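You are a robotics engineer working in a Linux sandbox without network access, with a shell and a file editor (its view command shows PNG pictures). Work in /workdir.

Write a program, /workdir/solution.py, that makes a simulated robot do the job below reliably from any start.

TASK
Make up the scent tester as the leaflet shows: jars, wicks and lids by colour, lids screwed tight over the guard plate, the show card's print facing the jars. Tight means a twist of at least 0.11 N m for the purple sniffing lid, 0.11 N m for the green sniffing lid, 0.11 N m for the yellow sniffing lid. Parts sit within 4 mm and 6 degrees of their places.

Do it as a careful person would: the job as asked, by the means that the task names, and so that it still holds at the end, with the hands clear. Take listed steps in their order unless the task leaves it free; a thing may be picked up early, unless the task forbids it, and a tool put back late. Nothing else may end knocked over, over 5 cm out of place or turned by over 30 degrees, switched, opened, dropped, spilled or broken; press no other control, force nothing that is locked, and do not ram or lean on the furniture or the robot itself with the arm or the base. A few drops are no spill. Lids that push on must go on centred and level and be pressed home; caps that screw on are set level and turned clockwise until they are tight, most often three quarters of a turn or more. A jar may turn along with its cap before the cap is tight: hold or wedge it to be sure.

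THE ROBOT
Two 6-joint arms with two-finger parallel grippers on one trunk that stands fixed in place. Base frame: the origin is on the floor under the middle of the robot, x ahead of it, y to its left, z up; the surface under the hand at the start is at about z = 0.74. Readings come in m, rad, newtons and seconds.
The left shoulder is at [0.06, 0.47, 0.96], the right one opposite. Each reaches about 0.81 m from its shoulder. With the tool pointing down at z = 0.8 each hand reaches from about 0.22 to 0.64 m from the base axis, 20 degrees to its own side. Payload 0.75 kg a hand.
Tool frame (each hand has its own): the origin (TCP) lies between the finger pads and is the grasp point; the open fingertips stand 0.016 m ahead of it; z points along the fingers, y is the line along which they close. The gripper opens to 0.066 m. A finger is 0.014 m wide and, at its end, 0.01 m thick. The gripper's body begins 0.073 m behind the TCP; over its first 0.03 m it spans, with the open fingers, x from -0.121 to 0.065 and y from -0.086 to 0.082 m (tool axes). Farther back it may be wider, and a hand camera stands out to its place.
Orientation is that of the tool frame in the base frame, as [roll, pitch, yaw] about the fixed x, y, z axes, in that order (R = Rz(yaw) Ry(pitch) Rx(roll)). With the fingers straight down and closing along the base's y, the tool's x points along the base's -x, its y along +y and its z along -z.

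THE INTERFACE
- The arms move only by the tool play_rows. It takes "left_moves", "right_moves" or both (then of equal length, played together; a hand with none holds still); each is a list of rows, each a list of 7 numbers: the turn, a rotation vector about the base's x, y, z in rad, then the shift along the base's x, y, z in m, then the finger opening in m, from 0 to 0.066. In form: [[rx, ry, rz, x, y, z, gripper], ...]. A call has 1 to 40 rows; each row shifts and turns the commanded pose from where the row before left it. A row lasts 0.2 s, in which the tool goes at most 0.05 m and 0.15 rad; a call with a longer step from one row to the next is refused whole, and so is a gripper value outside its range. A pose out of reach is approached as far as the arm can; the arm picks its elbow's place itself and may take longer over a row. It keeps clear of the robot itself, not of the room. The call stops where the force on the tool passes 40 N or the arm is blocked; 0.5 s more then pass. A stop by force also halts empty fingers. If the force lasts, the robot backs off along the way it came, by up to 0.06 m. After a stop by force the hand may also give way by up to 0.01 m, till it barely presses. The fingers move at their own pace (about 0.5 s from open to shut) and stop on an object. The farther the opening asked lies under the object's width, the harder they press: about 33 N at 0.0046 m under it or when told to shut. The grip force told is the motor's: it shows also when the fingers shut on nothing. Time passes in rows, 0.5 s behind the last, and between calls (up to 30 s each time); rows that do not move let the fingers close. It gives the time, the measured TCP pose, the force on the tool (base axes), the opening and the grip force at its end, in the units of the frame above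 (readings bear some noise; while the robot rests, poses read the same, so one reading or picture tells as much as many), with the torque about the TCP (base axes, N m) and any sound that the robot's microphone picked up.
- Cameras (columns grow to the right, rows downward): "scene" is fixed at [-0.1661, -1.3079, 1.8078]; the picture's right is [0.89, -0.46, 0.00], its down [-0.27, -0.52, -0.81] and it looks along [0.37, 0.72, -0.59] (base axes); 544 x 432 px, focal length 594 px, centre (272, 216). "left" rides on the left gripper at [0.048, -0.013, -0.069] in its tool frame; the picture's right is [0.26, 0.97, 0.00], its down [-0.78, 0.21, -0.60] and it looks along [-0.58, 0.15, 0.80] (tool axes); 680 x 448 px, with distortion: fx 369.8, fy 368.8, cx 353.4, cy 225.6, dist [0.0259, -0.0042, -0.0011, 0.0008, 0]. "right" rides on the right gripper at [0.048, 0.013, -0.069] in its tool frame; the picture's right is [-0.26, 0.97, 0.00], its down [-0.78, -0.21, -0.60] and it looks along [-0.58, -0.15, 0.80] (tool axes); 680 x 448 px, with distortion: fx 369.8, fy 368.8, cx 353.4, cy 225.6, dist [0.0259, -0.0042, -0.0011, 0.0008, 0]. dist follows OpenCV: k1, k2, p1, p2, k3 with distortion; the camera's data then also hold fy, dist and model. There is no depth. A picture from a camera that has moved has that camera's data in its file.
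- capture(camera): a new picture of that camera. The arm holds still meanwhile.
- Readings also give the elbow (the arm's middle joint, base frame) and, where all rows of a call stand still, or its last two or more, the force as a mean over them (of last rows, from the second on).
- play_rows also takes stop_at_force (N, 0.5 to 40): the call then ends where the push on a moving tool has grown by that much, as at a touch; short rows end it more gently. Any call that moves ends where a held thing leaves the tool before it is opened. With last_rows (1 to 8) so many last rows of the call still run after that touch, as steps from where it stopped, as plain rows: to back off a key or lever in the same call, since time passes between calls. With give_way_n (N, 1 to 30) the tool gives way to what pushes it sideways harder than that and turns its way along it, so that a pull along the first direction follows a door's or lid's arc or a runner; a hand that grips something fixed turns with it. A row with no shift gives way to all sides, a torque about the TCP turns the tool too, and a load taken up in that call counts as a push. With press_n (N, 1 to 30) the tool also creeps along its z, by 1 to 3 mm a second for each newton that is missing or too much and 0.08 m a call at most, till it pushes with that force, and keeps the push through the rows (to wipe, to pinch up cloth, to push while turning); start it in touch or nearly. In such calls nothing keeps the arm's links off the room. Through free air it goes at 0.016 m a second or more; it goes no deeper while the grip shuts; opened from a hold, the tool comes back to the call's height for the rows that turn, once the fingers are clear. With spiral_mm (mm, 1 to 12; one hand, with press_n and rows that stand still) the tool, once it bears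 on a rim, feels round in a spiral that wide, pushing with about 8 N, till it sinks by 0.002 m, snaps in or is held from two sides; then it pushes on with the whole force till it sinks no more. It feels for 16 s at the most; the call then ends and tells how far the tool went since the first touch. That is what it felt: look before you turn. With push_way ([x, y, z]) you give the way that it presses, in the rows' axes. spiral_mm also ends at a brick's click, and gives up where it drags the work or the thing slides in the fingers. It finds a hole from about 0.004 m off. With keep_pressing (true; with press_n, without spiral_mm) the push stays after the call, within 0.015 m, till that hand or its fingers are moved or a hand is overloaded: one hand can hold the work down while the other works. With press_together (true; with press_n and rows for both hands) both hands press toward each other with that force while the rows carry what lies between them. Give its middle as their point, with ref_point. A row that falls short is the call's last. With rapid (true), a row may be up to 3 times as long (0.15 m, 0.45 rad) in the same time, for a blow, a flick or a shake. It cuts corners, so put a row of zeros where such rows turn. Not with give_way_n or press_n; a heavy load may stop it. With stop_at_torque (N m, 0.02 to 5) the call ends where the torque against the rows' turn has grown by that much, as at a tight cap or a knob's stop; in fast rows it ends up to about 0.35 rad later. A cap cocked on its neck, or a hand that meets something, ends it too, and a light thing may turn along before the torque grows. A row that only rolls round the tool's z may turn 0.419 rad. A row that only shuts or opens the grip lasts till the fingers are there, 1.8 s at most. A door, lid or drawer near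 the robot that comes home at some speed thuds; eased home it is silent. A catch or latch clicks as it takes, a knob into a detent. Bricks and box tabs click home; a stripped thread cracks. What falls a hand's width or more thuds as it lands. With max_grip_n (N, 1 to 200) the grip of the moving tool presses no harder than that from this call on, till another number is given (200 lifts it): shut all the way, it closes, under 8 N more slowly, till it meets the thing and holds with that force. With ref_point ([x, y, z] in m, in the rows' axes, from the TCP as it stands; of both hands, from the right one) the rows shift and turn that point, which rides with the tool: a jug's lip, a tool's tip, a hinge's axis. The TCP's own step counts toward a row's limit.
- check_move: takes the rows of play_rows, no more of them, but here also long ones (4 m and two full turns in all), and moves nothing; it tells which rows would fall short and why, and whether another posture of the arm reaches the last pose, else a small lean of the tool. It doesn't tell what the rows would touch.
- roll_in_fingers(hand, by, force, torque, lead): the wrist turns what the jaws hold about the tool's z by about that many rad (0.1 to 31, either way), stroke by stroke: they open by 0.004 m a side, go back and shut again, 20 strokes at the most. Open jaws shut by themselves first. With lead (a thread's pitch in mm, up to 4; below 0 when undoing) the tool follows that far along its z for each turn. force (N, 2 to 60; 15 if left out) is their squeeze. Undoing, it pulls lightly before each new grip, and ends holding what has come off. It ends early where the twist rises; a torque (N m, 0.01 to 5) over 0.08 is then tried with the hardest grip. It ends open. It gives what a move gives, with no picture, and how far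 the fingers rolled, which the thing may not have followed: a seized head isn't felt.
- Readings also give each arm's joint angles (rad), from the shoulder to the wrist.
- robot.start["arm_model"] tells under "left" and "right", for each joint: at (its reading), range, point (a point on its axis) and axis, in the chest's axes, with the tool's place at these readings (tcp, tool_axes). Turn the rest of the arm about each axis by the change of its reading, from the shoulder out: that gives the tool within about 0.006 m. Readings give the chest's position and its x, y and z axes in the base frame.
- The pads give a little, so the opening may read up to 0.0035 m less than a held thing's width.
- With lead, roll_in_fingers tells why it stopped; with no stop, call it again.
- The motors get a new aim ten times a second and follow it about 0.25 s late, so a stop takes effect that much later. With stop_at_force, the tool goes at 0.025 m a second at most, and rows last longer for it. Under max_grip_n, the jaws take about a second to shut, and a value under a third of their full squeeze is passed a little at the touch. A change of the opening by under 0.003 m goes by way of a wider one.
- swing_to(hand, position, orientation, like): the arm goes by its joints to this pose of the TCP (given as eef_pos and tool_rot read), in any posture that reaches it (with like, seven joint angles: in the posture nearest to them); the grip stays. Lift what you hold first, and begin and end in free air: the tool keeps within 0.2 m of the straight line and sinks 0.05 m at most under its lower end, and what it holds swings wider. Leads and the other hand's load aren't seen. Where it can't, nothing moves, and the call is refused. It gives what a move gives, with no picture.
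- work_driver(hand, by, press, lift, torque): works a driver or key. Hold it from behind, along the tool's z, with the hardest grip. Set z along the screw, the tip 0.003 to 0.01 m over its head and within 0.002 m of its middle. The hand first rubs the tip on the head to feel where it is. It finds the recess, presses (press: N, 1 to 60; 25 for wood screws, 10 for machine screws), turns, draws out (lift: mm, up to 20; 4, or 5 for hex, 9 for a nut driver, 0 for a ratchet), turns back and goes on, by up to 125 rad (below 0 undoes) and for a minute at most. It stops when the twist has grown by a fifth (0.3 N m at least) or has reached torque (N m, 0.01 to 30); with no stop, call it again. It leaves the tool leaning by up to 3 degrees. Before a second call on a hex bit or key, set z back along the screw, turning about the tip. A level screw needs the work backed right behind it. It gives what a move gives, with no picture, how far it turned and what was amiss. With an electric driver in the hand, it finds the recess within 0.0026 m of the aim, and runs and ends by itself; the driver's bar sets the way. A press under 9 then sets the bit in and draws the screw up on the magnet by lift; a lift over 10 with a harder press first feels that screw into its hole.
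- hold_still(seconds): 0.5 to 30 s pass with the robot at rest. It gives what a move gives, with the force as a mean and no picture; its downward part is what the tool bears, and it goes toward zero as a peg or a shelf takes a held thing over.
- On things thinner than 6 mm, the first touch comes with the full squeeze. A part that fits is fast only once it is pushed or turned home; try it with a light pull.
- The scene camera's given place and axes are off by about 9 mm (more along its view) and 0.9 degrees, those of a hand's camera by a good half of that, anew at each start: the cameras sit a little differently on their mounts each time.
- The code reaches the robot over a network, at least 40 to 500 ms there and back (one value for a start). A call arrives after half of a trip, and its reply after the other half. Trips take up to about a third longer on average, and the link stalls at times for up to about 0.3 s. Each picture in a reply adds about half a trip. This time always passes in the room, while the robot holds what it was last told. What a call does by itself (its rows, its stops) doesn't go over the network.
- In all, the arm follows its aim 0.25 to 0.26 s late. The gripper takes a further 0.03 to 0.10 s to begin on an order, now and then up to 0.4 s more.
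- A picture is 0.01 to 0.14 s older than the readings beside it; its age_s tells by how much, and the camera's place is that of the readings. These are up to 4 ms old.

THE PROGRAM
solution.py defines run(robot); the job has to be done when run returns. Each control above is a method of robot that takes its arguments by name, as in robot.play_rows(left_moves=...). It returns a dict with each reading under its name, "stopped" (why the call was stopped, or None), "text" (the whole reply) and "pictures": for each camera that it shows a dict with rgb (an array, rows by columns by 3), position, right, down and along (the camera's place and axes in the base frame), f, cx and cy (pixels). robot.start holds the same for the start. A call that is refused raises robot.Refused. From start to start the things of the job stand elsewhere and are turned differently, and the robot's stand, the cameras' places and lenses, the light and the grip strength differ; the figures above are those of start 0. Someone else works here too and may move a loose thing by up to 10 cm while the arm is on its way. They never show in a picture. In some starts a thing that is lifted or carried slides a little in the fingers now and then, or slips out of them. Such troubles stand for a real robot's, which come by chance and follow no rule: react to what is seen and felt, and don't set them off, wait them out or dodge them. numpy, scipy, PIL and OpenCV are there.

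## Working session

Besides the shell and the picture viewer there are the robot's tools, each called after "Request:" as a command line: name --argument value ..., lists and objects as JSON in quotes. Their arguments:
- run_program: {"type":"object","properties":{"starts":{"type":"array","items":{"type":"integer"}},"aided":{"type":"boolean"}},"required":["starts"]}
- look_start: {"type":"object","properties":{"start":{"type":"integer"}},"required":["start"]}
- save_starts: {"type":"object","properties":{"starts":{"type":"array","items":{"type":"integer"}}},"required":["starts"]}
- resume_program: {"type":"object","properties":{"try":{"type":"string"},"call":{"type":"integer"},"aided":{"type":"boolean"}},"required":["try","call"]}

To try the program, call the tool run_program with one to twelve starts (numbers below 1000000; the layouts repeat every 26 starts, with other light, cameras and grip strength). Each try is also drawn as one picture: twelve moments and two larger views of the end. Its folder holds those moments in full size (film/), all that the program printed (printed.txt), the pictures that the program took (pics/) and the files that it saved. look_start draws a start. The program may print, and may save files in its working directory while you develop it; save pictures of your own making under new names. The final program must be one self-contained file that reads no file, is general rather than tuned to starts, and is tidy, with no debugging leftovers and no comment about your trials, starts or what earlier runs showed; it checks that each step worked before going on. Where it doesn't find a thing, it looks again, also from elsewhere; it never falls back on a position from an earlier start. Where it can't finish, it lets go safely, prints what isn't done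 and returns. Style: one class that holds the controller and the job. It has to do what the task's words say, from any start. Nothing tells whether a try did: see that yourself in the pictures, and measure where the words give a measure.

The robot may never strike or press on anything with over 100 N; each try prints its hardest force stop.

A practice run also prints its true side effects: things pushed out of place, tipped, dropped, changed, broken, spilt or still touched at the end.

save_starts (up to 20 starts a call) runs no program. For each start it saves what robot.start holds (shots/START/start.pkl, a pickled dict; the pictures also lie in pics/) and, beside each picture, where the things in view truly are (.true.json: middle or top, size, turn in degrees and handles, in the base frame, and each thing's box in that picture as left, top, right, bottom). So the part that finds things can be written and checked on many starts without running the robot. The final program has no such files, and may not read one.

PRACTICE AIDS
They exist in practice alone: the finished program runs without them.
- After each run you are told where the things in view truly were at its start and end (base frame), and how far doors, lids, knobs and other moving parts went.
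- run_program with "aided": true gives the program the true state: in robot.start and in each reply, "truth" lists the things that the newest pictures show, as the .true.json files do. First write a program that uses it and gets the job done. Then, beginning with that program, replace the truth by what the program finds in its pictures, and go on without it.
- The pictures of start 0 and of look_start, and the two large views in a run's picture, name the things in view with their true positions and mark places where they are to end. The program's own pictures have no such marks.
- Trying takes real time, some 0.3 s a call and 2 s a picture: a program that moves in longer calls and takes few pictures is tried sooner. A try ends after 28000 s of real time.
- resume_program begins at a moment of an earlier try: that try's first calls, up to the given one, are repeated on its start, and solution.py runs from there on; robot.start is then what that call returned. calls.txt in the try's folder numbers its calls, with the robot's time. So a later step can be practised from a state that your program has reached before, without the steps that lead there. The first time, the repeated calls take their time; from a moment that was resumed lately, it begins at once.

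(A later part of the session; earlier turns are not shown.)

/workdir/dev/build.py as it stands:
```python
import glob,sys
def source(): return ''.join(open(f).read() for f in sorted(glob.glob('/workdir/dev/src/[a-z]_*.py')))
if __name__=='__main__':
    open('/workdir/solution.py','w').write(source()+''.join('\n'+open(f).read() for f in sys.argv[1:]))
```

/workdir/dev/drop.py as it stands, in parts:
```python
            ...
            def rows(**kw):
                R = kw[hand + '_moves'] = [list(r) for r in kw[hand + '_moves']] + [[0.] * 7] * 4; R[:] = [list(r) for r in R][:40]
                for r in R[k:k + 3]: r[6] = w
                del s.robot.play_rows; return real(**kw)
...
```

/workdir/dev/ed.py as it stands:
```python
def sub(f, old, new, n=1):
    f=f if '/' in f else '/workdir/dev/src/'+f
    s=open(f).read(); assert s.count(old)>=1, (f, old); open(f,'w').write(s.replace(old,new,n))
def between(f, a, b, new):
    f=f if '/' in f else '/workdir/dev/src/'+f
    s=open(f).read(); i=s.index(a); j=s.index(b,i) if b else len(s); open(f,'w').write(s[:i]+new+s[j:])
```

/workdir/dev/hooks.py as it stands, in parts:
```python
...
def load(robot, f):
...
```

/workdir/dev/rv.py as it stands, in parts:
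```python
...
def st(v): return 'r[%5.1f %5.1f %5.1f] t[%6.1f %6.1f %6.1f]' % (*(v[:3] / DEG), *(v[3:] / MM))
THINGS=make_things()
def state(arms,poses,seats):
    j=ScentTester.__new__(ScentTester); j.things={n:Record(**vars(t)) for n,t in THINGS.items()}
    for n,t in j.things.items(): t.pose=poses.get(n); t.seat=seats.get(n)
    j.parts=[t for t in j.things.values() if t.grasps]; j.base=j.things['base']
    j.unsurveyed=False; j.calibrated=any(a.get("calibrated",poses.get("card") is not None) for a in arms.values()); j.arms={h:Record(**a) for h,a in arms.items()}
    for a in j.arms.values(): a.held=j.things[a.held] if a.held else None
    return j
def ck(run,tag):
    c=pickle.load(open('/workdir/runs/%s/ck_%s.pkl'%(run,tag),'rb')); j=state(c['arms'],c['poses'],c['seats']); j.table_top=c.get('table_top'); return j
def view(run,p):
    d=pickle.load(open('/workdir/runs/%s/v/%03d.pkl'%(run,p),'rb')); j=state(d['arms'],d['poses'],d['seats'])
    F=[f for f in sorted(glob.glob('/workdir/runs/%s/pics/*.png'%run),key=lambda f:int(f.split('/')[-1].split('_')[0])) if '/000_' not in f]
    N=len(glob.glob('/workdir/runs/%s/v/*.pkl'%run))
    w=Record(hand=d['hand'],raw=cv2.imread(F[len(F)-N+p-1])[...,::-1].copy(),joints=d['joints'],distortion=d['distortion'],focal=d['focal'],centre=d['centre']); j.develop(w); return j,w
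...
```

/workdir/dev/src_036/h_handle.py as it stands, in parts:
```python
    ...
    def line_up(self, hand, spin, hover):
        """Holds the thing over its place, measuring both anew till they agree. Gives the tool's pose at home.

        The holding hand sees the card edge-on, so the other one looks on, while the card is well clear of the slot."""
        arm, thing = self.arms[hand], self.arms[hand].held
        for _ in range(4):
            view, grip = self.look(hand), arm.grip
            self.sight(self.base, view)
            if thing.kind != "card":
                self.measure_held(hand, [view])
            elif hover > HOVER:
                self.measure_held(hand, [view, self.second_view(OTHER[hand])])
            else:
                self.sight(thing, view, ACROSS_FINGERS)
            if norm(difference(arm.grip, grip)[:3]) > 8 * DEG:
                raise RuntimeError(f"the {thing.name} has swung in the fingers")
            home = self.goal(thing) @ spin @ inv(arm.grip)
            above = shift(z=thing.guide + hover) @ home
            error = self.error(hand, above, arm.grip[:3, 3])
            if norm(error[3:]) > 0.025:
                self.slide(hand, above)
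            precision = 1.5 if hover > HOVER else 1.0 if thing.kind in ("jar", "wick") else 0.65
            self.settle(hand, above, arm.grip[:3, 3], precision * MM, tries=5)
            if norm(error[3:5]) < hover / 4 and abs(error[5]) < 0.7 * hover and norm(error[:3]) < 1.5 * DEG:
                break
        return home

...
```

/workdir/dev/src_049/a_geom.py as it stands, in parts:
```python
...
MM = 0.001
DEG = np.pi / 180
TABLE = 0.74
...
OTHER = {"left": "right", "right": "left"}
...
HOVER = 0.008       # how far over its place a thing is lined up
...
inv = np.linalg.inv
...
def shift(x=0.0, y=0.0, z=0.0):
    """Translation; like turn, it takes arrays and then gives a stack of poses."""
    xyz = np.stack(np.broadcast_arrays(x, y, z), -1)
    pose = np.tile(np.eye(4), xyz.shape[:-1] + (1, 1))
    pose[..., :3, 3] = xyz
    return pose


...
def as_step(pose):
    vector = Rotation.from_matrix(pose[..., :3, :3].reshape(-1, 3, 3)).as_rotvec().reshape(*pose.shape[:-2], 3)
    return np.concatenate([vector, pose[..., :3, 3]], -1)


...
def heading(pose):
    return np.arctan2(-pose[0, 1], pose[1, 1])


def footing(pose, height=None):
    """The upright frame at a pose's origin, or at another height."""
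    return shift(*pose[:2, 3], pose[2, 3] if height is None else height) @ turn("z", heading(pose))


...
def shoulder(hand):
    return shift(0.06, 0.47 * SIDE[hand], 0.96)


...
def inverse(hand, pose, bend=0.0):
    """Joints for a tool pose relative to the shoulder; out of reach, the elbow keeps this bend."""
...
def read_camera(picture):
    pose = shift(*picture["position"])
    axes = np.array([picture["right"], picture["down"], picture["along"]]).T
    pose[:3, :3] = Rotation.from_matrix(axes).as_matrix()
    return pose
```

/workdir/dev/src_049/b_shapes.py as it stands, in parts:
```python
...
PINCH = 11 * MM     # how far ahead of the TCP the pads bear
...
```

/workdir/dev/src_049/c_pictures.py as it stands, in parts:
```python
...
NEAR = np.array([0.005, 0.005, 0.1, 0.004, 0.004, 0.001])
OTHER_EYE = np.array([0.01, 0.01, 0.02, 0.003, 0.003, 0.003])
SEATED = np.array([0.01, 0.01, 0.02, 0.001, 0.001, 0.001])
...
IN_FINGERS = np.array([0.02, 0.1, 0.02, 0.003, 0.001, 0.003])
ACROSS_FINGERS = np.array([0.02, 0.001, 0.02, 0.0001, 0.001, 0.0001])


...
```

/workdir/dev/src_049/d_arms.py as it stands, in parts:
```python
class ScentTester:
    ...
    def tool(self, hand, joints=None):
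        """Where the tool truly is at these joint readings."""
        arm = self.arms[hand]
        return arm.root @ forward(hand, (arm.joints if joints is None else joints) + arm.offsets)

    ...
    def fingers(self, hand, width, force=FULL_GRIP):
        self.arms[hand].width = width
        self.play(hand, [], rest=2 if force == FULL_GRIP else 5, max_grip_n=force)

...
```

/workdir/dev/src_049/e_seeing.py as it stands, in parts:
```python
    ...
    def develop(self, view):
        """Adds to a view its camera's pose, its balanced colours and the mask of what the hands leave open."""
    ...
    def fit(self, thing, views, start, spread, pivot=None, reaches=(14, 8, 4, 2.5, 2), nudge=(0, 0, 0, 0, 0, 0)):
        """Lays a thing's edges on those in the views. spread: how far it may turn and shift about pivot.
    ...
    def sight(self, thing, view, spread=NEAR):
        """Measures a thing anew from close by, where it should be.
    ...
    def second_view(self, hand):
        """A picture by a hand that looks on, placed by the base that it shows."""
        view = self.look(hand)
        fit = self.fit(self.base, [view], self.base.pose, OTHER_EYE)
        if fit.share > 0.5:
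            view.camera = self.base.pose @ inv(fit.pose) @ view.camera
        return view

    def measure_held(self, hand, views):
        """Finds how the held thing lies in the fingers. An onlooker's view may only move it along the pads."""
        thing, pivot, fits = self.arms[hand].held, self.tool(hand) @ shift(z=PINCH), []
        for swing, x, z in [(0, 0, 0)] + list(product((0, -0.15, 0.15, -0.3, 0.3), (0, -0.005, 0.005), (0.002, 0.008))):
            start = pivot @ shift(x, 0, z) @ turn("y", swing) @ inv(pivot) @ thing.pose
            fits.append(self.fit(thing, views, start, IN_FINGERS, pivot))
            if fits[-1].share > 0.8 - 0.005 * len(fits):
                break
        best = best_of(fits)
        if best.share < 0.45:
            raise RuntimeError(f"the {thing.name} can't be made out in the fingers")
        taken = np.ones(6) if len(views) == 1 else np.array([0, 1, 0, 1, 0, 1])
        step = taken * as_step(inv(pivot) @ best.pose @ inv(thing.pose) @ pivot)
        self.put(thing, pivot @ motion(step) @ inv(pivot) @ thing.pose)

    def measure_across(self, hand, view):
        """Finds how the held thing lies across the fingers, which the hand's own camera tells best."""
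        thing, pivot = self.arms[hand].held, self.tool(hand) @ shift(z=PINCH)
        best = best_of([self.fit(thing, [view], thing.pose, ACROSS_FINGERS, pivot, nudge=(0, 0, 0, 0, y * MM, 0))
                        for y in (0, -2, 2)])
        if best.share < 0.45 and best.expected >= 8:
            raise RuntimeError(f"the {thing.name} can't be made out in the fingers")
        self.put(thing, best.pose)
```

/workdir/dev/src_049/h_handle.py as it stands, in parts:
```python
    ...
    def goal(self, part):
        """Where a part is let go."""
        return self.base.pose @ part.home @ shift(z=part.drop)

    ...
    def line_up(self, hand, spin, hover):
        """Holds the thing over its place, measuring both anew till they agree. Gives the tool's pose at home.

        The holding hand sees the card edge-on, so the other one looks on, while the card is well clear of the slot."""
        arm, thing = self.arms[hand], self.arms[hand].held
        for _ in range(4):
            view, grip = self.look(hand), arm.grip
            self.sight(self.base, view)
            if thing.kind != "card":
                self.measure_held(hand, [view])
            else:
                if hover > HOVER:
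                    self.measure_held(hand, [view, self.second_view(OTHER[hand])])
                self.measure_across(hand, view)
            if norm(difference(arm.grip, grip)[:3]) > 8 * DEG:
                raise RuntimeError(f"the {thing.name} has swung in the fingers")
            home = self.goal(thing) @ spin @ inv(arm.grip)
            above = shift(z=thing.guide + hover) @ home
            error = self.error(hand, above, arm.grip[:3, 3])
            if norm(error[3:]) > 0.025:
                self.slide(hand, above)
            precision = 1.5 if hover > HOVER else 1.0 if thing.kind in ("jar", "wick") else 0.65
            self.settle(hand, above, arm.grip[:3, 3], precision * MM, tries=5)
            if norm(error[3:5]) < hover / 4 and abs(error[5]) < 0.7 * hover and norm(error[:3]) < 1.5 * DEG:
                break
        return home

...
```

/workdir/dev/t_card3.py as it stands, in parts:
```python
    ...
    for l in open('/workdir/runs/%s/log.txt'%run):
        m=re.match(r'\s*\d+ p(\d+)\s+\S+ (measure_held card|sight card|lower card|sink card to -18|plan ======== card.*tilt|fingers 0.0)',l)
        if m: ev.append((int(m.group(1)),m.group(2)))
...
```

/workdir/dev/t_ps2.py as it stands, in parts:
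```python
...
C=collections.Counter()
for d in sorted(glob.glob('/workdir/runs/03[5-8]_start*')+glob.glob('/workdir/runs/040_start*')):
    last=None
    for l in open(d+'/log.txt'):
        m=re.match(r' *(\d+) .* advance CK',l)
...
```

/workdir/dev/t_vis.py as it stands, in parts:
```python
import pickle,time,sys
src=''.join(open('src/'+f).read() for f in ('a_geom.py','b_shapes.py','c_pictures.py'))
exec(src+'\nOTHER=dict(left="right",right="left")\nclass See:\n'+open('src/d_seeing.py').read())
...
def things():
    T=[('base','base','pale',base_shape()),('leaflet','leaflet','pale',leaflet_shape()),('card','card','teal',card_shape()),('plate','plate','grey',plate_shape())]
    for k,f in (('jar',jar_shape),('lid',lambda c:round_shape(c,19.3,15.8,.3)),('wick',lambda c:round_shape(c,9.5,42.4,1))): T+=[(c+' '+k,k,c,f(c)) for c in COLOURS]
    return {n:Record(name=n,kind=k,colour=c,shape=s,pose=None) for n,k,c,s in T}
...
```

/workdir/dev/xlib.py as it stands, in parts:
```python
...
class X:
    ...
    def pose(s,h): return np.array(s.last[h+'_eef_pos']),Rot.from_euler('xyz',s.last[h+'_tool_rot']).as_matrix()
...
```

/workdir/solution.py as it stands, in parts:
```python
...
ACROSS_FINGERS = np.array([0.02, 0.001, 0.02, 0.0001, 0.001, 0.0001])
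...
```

```bash
cd /workdir/dev; cat > t_card.py <<'EOF'
from rv import *
import json
j=ck('052_start1128','0593'); card=j.things['card']; R='/workdir/runs/051_start1128/pics/'
def V(i,h):
    d=json.load(open(R+'%d_%s.json'%(i,h))); a=j.arms[h]
    a.joints=inverse(h,inv(shoulder(h))@read_camera(d)@inv(a.given_mount))
    if a.held: a.held.pose=j.tool(h)@a.grip
    w=Record(hand=h,raw=cv2.imread(R+'%d_%s.png'%(i,h))[...,::-1].copy(),joints=a.joints,distortion=d['dist'],focal=np.array([d['f'],d['fy']]),centre=np.array([d['cx'],d['cy']])-.5); j.develop(w); return w
def show(tag): print('%-12s'%tag,'card-goal',st(as_step(inv(j.goal(card))@card.pose)),'| base %s %.1f'%(j.base.pose[:2,3]/MM,heading(j.base.pose)/DEG),'| grip',st(as_step(inv(g0)@j.arms['right'].grip)))
g0=j.arms['right'].grip
if __name__=='__main__':
  j.measure_held('right',[V(634,'right')]); show('634')
  for r,l in ((637,638),(641,642),(643,0),(648,0),(653,0),(669,670),(674,0),(677,0),(688,689),(690,0),(696,0),(708,709),(711,0),(714,0),(774,775),(777,0),(780,0)):
    w=V(r,'right'); f=j.fit(j.base,[w],footing(j.base.pose,TABLE),NEAR); j.sight(j.base,w)
    if l:
        w2=V(l,'left'); j.look=lambda h:w2; j.measure_held('right',[w,j.second_view('left')])
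    j.measure_across('right',w); show('%d %.2f/%d'%(r,f.share,f.expected))
EOF
python3 t_card.py | sed 's/  */ /g'
```

```text
634 card-goal r[ 2.2 -1.5 -153.9] t[ -66.7 -303.1 54.2] | base [403.49 -54.33] 62.7 | grip r[ 0.0 -5.0 -0.2] t[ 8.1 -0.1 -0.3]
637 0.99/75 card-goal r[ 1.2 -0.5 0.2] t[ 4.2 3.4 36.6] | base [402.92 -54.08] 62.9 | grip r[ 1.4 -6.2 0.1] t[ 10.5 0.1 3.0]
641 1.00/76 card-goal r[ -0.7 0.3 -0.0] t[ 0.6 0.3 38.3] | base [402.74 -53.94] 62.9 | grip r[ 0.7 -6.2 0.1] t[ 10.6 0.5 2.8]
643 1.00/79 card-goal r[ -0.4 0.3 0.0] t[ 0.9 2.6 38.5] | base [402.87 -53.95] 62.9 | grip r[ 1.0 -6.2 0.2] t[ 10.6 2.6 2.8]
648 0.95/56 card-goal r[ 0.4 0.7 0.2] t[ -5.2 1.4 22.8] | base [404.86 -50.18] 62.9 | grip r[ 1.6 -6.2 0.5] t[ 10.6 3.9 2.8]
653 0.86/58 card-goal r[ 0.5 -0.1 0.7] t[ -4.7 1.8 25.1] | base [406.58 -46.86] 62.9 | grip r[ 2.0 -6.2 0.9] t[ 10.6 5.0 2.8]
669 0.86/74 card-goal r[ -0.3 0.1 -0.0] t[ 4.7 0.2 37.0] | base [406.83 -47.02] 62.9 | grip r[ 1.9 -6.2 0.6] t[ 18.0 4.6 4.4]
674 0.88/69 card-goal r[ -0.5 0.3 -0.0] t[ 0.5 0.1 36.2] | base [406.58 -46.92] 62.8 | grip r[ 1.7 -6.2 0.5] t[ 18.0 4.1 4.4]
677 0.73/51 card-goal r[ -0.0 0.2 0.1] t[ -0.3 -1.2 23.5] | base [406.85 -46.43] 62.9 | grip r[ 1.8 -6.2 0.7] t[ 18.0 2.9 4.4]
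688 0.69/129 card-goal r[ -0.9 -0.1 -0.3] t[ 1.2 -2.4 37.7] | base [402.93 -54.03] 62.9 | grip r[ 1.5 -6.1 0.5] t[ 9.8 3.6 3.5]
690 0.97/104 card-goal r[ -0.9 0.0 -0.2] t[ 1.2 -2.4 37.4] | base [402.91 -54.04] 63.0 | grip r[ 1.4 -6.1 0.6] t[ 9.8 3.6 3.5]
696 0.96/53 card-goal r[ -0.8 0.3 -0.1] t[ -0.3 -0.9 22.6] | base [403.26 -54.25] 62.9 | grip r[ 2.0 -6.1 0.6] t[ 9.8 4.8 3.5]
708 1.00/70 card-goal r[ 0.7 0.1 0.1] t[ 0.4 2.3 36.7] | base [402.90 -54.08] 62.9 | grip r[ 2.7 -5.9 0.8] t[ 9.5 6.2 4.2]
711 0.97/73 card-goal r[ -0.1 -0.0 -0.0] t[ 1.2 0.0 35.6] | base [402.98 -54.18] 62.9 | grip r[ 2.6 -5.9 0.6] t[ 9.5 6.0 4.2]
714 0.96/55 card-goal r[ -0.4 0.1 -0.0] t[ 0.6 -0.9 24.8] | base [402.99 -54.22] 62.9 | grip r[ 2.4 -5.9 0.5] t[ 9.5 5.5 4.2]
774 0.84/122 card-goal r[ -0.4 0.3 -0.1] t[ -0.5 -3.7 33.0] | base [402.15 -53.36] 62.8 | grip r[ 2.6 -4.9 0.4] t[ 8.0 5.8 4.1]
777 0.95/73 card-goal r[ -0.5 0.4 -0.1] t[ -0.3 0.1 36.0] | base [402.81 -54.18] 62.9 | grip r[ 2.6 -5.0 0.2] t[ 8.0 5.6 4.0]
780 0.98/53 card-goal r[ -0.5 0.4 -0.0] t[ 0.5 -1.0 23.7] | base [402.69 -54.16] 62.9 | grip r[ 2.0 -5.0 0.2] t[ 8.0 4.6 4.0]
```

```bash
cd /workdir/dev; cat > t_card2.py <<'EOF'
from rv import *
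card=THINGS['card']; rows=[]
for d in sorted(glob.glob('/workdir/runs/03[5-8]_start*')+glob.glob('/workdir/runs/040_start*')+glob.glob('/workdir/runs/052_start*')):
    S=[]
    for f in sorted(glob.glob(d+'/v/*.pkl'))[-45:]:
        v=pickle.load(open(f,'rb'))
        hs=[h for h,a in v['arms'].items() if a['held']=='card']
        if len(hs)==1:
            h=hs[0]
            if S and S[-1][0]!=h: S=[]
            S.append((h,v['arms'][h]['grip']))
    if len(S)<3: continue
    s=np.sign(S[0][1][1,1])
    y=np.array([g[1,3]/MM for h,g in S]); 
    log=open(d+'/log.txt').read(); log=log[log.index('plan ======== card'):]
    rows.append((y[1]-y[0],y[-1]-y[1],abs(y[1:]-y[1]).max(),d[-9:],log.count('sink card to -3 False')+log.count('sink card to -4 False'),y[-1]-y[0]))
print('first measure - nominal:',np.sort([r[0] for r in rows]).round(1).tolist())
print('last - first measure:',np.sort([r[1] for r in rows]).round(1).tolist())
print('last - nominal:',np.sort([r[5] for r in rows]).round(1).tolist())
print([(r[3],round(r[0],1),round(r[1],1),round(r[2],1),r[4]) for r in rows if r[2]>1.3 or r[4]])
EOF
python3 t_card2.py | sed 's/np.float64//g'
```

```text
first measure - nominal: [-1.0, -0.9, -0.7, -0.6, -0.6, -0.5, -0.4, -0.3, -0.3, -0.3, -0.3, -0.3, -0.3, -0.3, -0.2, -0.2, -0.2, -0.2, -0.1, -0.1, -0.0, -0.0, 0.0, 0.0, 0.0, 0.1, 0.1, 0.1, 0.1, 0.1, 0.1, 0.2, 0.2, 0.2, 0.2, 0.2, 0.2, 0.3, 0.3, 0.4, 0.5, 0.6, 0.6, 0.7, 0.7, 0.7, 0.8, 0.9, 0.9, 1.1, 1.7]
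last - first measure: [-9.0, -3.7, -2.7, -2.6, -2.6, -2.4, -2.3, -2.3, -1.7, -1.5, -1.4, -1.4, -1.1, -1.1, -0.8, -0.8, -0.7, -0.6, -0.4, -0.4, -0.3, -0.3, -0.3, -0.2, -0.2, -0.1, -0.0, -0.0, 0.0, 0.0, 0.0, 0.1, 0.1, 0.1, 0.3, 0.3, 0.4, 0.4, 0.5, 0.5, 0.5, 0.8, 0.8, 0.9, 1.2, 1.4, 1.8, 2.0, 3.6, 4.4, 4.4]
last - nominal: [-8.3, -3.6, -3.0, -3.0, -2.0, -1.9, -1.7, -1.7, -1.6, -1.6, -1.5, -1.1, -1.0, -0.9, -0.9, -0.8, -0.6, -0.6, -0.5, -0.4, -0.3, -0.2, -0.2, -0.2, -0.2, -0.1, 0.0, 0.0, 0.0, 0.1, 0.1, 0.2, 0.3, 0.5, 0.5, 0.5, 0.6, 0.6, 0.6, 0.7, 0.8, 0.8, 0.9, 1.0, 1.0, 1.1, 1.2, 1.7, 3.4, 4.5, 4.6]
[('_start208', (0.7), (-2.4), (2.4), 0), ('_start209', (-0.3), (-1.4), (1.4), 0), ('_start218', (-0.1), (-1.5), (1.7), 0), ('_start219', (1.1), (-2.6), (2.6), 0), ('_start220', (-0.7), (-2.3), (2.3), 0), ('_start225', (-0.2), (-1.7), (2.3), 0), ('_start240', (0.1), (-3.7), (3.7), 0), ('_start241', (0.1), (4.4), (4.4), 0), ('_start243', (0.7), (-9.0), (9.0), 0), ('_start248', (-0.3), (-2.7), (2.7), 0), ('_start249', (1.7), (-2.3), (2.3), 0), ('_start250', (0.2), (4.4), (9.5), 0), ('_start252', (-0.4), (-1.4), (1.4), 0), ('_start257', (0.6), (-2.6), (2.6), 0), ('_start272', (-1.0), (1.8), (1.8), 0), ('_start274', (-0.3), (1.4), (1.4), 0), ('_start290', (-0.2), (2.0), (2.0), 0), ('_start296', (-0.2), (3.6), (3.6), 0)]
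```

```bash
cd /workdir/dev; cat > t_card3.py <<'EOF'
from rv import *
for n in ('036_start243','036_start241','036_start250','038_start296','036_start240','036_start248'):
    d='/workdir/runs/'+n; S=[]
    for f in sorted(glob.glob(d+'/v/*.pkl'))[-45:]:
        v=pickle.load(open(f,'rb')); hs=[h for h,a in v['arms'].items() if a['held']=='card']
        if len(hs)==1:
            g=v['arms'][hs[0]]['grip']; p=(inv(g)@shift(z=PINCH))[:3,3]/MM
            s='%s%.1f/%.1f'%(hs[0][0],g[1,3]/MM,p[1])
            if not S or S[-1][1]!=s: S.append((int(f[-7:-4]),s))
    log=open(d+'/log.txt').read(); log=log[log.index('plan ======== card'):]
    print(n,' '.join('%d:%s'%s for s in S))
    print('    ',' | '.join(' '.join(l.split()[1:2]+l.split()[5:]) if 'sink' in l else l.strip()[:70] for l in log.split('\n') if 'sink card to -3' in l or 'sink card to -4' in l or '!!' in l))
EOF
python3 t_card3.py
```

```text
036_start243 112:r0.0/0.0 113:r0.7/0.4 115:r0.7/3.6 117:r0.2/3.6 119:r0.6/3.8 121:r-3.8/3.0 123:r-5.3/2.8 125:r-8.3/3.2
     p118 to -3 True n=1 (3.0 1.6 0.7) (-1.0 -1.5 -5.9)
036_start241 111:r-0.0/-0.0 112:r0.1/0.7 114:r0.0/3.8 116:r0.2/4.0 117:r0.7/4.0 118:r1.3/4.3 120:r3.0/3.2 122:r4.5/3.2
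     p117 to -3 True n=0 (1.1 1.4 -2.5)
036_start250 173:r-8.2/2.6 174:r-8.0/2.5 176:r-7.6/2.4 178:r-2.0/4.1 180:r0.2/4.6 182:r1.4/5.0 183:r1.5/5.0 184:r0.3/4.6 186:r-3.2/3.9 188:r-5.8/3.6 190:r-6.9/3.3 192:r-14.0/1.4 194:r-13.7/0.5 196:r-15.4/0.8 198:r-1.4/5.0 200:r1.1/6.8 202:r-0.0/4.9 204:r-1.7/6.4 207:r0.1/5.0 209:r0.3/5.1 211:r0.2/5.1 213:r-0.4/4.9 215:r-3.6/1.6
     p127 to -3 True n=0 (0.7 0.1 -3.5) | !! 611 p139 advance the card won't go into its place [base 0.86/164][c | p145 to -3 True n=0 (1.1 0.7 -4.1) | !! 665 p157 advance the card won't go into its place [base 0.98/46][ca | p163 to -3 True n=0 (0.8 0.8 -3.7) | !! 717 p175 advance the card won't go into its place [base 0.26/133][c | p183 to -3 True n=1 (2.9 0.6 -0.8) (0.3 -0.5 -6.3) | !! 773 p195 advance the card won't go into its place [base 0.26/82][ca | !! 797 p204 sight the card isn't where it was [base 0.48/33][base 0.52 | p210 to -3 True n=0 (1.3 0.7 -2.5)
038_start296 111:r0.0/0.0 112:r-0.2/0.4 114:r0.9/-0.3 115:r2.0/-0.4 116:r3.4/-0.7
     p115 to -3 True n=3 (1.2 1.4 0.2) (-0.1 1.1 0.3) (-1.0 -0.0 0.1) (-3.6 -0.8 -7.9)
036_start240 120:r0.0/0.0 121:r0.1/1.0 123:r0.2/0.2 125:r-0.2/0.2 126:r0.5/0.2 127:r0.0/0.6 129:r-3.6/-0.3
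     p126 to -3 True n=1 (0.6 1.4 -0.3) (-0.3 0.3 -5.5)
036_start248 128:r0.0/0.0 129:r-0.3/0.5 131:r0.4/0.0 132:r-0.0/0.0 133:r-0.3/0.2 135:r-3.0/0.7
     p132 to -3 True n=1 (0.6 0.5 -1.9) (-0.8 -0.4 -6.5)
```

```bash
cd /workdir/dev; cat > t_card4.py <<'EOF'
from rv import *
out=[]
for d in sorted(glob.glob('/workdir/runs/03[5-8]_start*')+glob.glob('/workdir/runs/040_start*')+glob.glob('/workdir/runs/052_start*')):
    S=[]
    for f in sorted(glob.glob(d+'/v/*.pkl'))[-45:]:
        v=pickle.load(open(f,'rb')); hs=[h for h,a in v['arms'].items() if a['held']=='card']
        if len(hs)!=1: 
            if S and S[-1][2]<12: break
            S=[]; continue
        h=hs[0]; j=state(v['arms'],v['poses'],v['seats']); c=j.things['card']; g=j.arms[h].grip
        rel=inv(j.goal(c))@j.tool(h)
        S.append((rel,g,(rel@g)[2,3]/MM))
    I=[k for k,s in enumerate(S) if 3<s[2]<14.5 and abs((s[0]@s[1])[1,3])<0.02]
    if not I or len(S)<3 or d.endswith('start250'): continue
    rel,g,_=S[I[0]]
    y=lambda gy:(rel@np.array([g[0,3],gy,g[2,3],1]))[1]/MM
    sg=np.sign(rel[1,1])
    out.append((y(0),y(S[1][1][1,3]),y(g[1,3]),y(0.5*S[1][1][1,3]),y(np.clip(g[1,3],-MM,MM))))
o=np.array(out); print(len(o))
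for n,c in zip(('nominal','at lift','last across','half lift','clipped across'),o.T): print('%-15s mean %.2f sd %.2f'%(n,c.mean(),c.std()),np.sort(abs(c))[::-1][:8].round(1).tolist())
EOF
python3 t_card4.py
```

```text
50
nominal         mean -0.14 sd 0.74 [1.9, 1.8, 1.6, 1.4, 1.4, 1.3, 1.1, 1.1]
at lift         mean -0.36 sd 0.80 [2.4, 2.2, 1.8, 1.6, 1.5, 1.5, 1.3, 1.2]
last across     mean -0.17 sd 1.01 [2.9, 2.4, 2.0, 1.8, 1.7, 1.7, 1.7, 1.5]
half lift       mean -0.25 sd 0.73 [1.8, 1.7, 1.5, 1.4, 1.4, 1.4, 1.2, 1.2]
clipped across  mean -0.22 sd 0.88 [2.4, 2.0, 1.8, 1.7, 1.5, 1.5, 1.4, 1.4]
```

```bash
cd /workdir/dev; python3 - <<'EOF'
from ed import sub, between
between('e_seeing.py','\n    def measure_across(self',None,'')
sub('e_seeing.py','''        """Finds how the held thing lies in the fingers. An onlooker's view may only move it along the pads."""
''','''        """Finds how the held thing lies in the fingers.

        The card, which the pads hold flat, and a thing that an onlooker sees may only move along the pads."""
''')
sub('e_seeing.py','''taken = np.ones(6) if len(views) == 1 else np.array([0, 1, 0, 1, 0, 1])''','''taken = np.ones(6) if len(views) == 1 and thing.kind != "card" else np.array([0, 1, 0, 1, 0, 1])''')
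sub('c_pictures.py','''ACROSS_FINGERS = np.array([0.02, 0.001, 0.02, 0.0001, 0.001, 0.0001])
''','')
sub('h_handle.py','''            else:
                if hover > HOVER:
                    self.measure_held(hand, [view, self.second_view(OTHER[hand])])
                self.measure_across(hand, view)
''','''            elif hover > HOVER:
                self.measure_held(hand, [view, self.second_view(OTHER[hand])])
''')
s=open('t_card.py').read().replace("j.measure_across('right',w); ","").replace("g0=j.arms['right'].grip","g0=j.arms['right'].grip; SP=eval(sys.argv[1])").replace("j.sight(j.base,w)","j.sight(j.base,w,NEAR if l else SP)").replace("'| grip',st(as_step(inv(g0)@j.arms['right'].grip)))","'| grip',(as_step(inv(g0)@j.arms['right'].grip)[3:]/MM))")
open('t_card.py','w').write(s)
EOF
tail -5 src/e_seeing.py | cut -c1-100; python3 t_card.py NEAR | sed 's/  */ /g; s/card-goal//'
```

```text
        if best.share < 0.45:
            raise RuntimeError(f"the {thing.name} can't be made out in the fingers")
        taken = np.ones(6) if len(views) == 1 and thing.kind != "card" else np.array([0, 1, 0, 1, 0,
        step = taken * as_step(inv(pivot) @ best.pose @ inv(thing.pose) @ pivot)
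        self.put(thing, pivot @ motion(step) @ inv(pivot) @ thing.pose)
634  r[ 2.1 -1.5 -153.7] t[ -66.7 -303.1 54.2] | base [403.49 -54.33] 62.7 | grip [ 8.07 -0.03 -0.28]
637 0.99/75  r[ -0.2 -0.5 0.2] t[ 4.2 3.3 36.6] | base [402.92 -54.08] 62.9 | grip [ 10.53 -0.03 2.93]
641 1.00/76  r[ -1.5 0.3 -0.1] t[ 0.8 -0.1 39.1] | base [402.74 -53.94] 62.9 | grip [ 10.74 -0.03 3.54]
643 1.00/79  r[ -1.5 0.3 -0.1] t[ 1.1 -0.0 39.3] | base [402.87 -53.95] 62.9 | grip [ 10.74 -0.03 3.54]
648 0.95/56  r[ -1.2 0.6 -0.2] t[ -5.0 -2.5 23.6] | base [404.86 -50.18] 62.9 | grip [ 10.74 -0.03 3.54]
653 0.81/83  r[ -1.5 -0.0 -0.3] t[ -0.4 -3.4 25.8] | base [404.63 -50.22] 63.0 | grip [ 10.74 -0.03 3.54]
669 0.80/130  r[ -2.3 0.2 -0.6] t[ 4.7 -4.5 37.0] | base [403.07 -54.10] 62.9 | grip [ 9.97 -0.03 3.48]
674 0.81/124  r[ -2.3 0.4 -0.5] t[ 0.5 -3.9 36.3] | base [402.92 -54.08] 62.9 | grip [ 9.97 -0.03 3.48]
677 0.67/105  r[ -1.9 0.3 -0.5] t[ 0.2 -3.8 23.8] | base [403.07 -54.21] 62.9 | grip [ 9.97 -0.03 3.48]
688 0.79/131  r[ -2.4 -0.1 -0.7] t[ 1.1 -6.0 37.9] | base [402.88 -54.12] 63.0 | grip [ 9.66 -0.03 3.45]
690 0.80/129  r[ -2.4 -0.1 -0.7] t[ 0.9 -6.0 37.6] | base [402.98 -54.02] 62.9 | grip [ 9.66 -0.03 3.45]
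696 0.72/101  r[ -2.7 0.2 -0.6] t[ -0.9 -7.0 21.6] | base [402.42 -53.32] 62.9 | grip [ 9.66 -0.03 3.45]
708 0.80/127  r[ -2.0 0.4 -0.6] t[ 0.2 -3.9 36.1] | base [402.84 -54.12] 62.9 | grip [ 9.22 -0.03 3.40]
711 0.77/126  r[ -2.7 0.3 -0.6] t[ 0.9 -6.1 34.9] | base [402.83 -54.17] 62.9 | grip [ 9.22 -0.03 3.40]
714 0.76/104  r[ -2.6 0.4 -0.4] t[ -0.1 -7.6 23.2] | base [402.18 -53.49] 62.9 | grip [ 9.22 -0.03 3.40]
774 0.81/125  r[ -3.0 0.3 -0.3] t[ -0.5 -9.5 33.1] | base [402.15 -53.37] 62.8 | grip [ 7.92 -0.02 3.87]
777 0.79/126  r[ -3.1 0.5 -0.1] t[ -0.3 -5.3 36.2] | base [402.91 -54.25] 62.9 | grip [ 7.92 -0.02 3.87]
780 0.74/104  r[ -2.4 0.5 -0.1] t[ 0.1 -6.8 22.7] | base [401.92 -53.36] 62.9 | grip [ 7.92 -0.02 3.87]
```

```bash
cd /workdir/dev; python3 - <<'EOF'
from ed import sub, between
sub('c_pictures.py','''OTHER_EYE = ''','''ACROSS_SLOT = np.array([0.005, 0.005, 0.02, 0.0002, 0.002, 0.001])
OTHER_EYE = ''')
sub('h_handle.py','''        The holding hand sees the card edge-on, so the other one looks on, while the card is well clear of the slot."""
''','''        The holding hand sees the card edge-on, so the other one tells how it lies along the slot, while well clear."""
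''')
sub('h_handle.py','''            self.sight(self.base, view)
            if thing.kind != "card":
                self.measure_held(hand, [view])
            elif hover > HOVER:''','''            self.sight(self.base, view, ACROSS_SLOT if thing.kind == "card" and hover == HOVER else NEAR)
            if thing.kind != "card":
                self.measure_held(hand, [view])
            elif hover > HOVER:''')
sub('e_seeing.py','''        taken = np.ones(6) if len(views) == 1 and thing.kind != "card" else np.array([0, 1, 0, 1, 0, 1])
''','''        taken = np.array([0, 1, 0, 1, 0, 1]) if len(views) > 1 or thing.kind == "card" else np.ones(6)
''')
EOF
python3 t_card.py ACROSS_SLOT | sed 's/  */ /g; s/card-goal//' | sed -n 3,9p | cut -c1-90; python3 build.py; awk 'length>120' /workdir/solution.py; sed -n '/    def line_up/,/return home/p' src/h_handle.py
```

```text
641 1.00/76  r[ -1.5 0.3 -0.1] t[ 0.8 -0.1 39.1] | base [402.74 -53.94] 62.9 | grip [ 10.7
643 1.00/79  r[ -1.5 0.3 -0.1] t[ 1.2 -0.1 39.3] | base [402.83 -53.97] 62.9 | grip [ 10.7
648 0.95/56  r[ -1.2 0.6 -0.1] t[ -0.7 -2.4 23.7] | base [402.97 -54.05] 62.9 | grip [ 10.
653 0.87/85  r[ -1.5 -0.0 -0.3] t[ 3.7 -3.4 25.8] | base [402.76 -53.94] 63.0 | grip [ 10.
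669 0.81/132  r[ -2.3 0.2 -0.6] t[ 4.7 -4.5 37.0] | base [403.05 -54.14] 62.9 | grip [ 9.9
674 0.81/124  r[ -2.3 0.4 -0.5] t[ 0.5 -3.9 36.4] | base [402.93 -54.07] 62.9 | grip [ 9.9
677 0.67/105  r[ -1.9 0.3 -0.5] t[ 0.1 -3.8 23.8] | base [403.09 -54.16] 62.9 | grip [ 9.9
    def line_up(self, hand, spin, hover):
        """Holds the thing over its place, measuring both anew till they agree. Gives the tool's pose at home.

        The holding hand sees the card edge-on, so the other one tells how it lies along the slot, while well clear."""
        arm, thing = self.arms[hand], self.arms[hand].held
        for _ in range(4):
            view, grip = self.look(hand), arm.grip
            self.sight(self.base, view, ACROSS_SLOT if thing.kind == "card" and hover == HOVER else NEAR)
            if thing.kind != "card":
                self.measure_held(hand, [view])
            elif hover > HOVER:
                self.measure_held(hand, [view, self.second_view(OTHER[hand])])
            if norm(difference(arm.grip, grip)[:3]) > 8 * DEG:
                raise RuntimeError(f"the {thing.name} has swung in the fingers")
            home = self.goal(thing) @ spin @ inv(arm.grip)
            above = shift(z=thing.guide + hover) @ home
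            error = self.error(hand, above, arm.grip[:3, 3])
            if norm(error[3:]) > 0.025:
                self.slide(hand, above)
            precision = 1.5 if hover > HOVER else 1.0 if thing.kind in ("jar", "wick") else 0.65
            self.settle(hand, above, arm.grip[:3, 3], precision * MM, tries=5)
            if norm(error[3:5]) < hover / 4 and abs(error[5]) < 0.7 * hover and norm(error[:3]) < 1.5 * DEG:
                break
        return home
```

```bash
cd /workdir/dev; cp -r src src_053; cp /workdir/solution.py final_053.py; grep -c "measure_across\|ACROSS_FINGERS" /workdir/solution.py; grep -c "^class " /workdir/solution.py
```

```text
0
1
```

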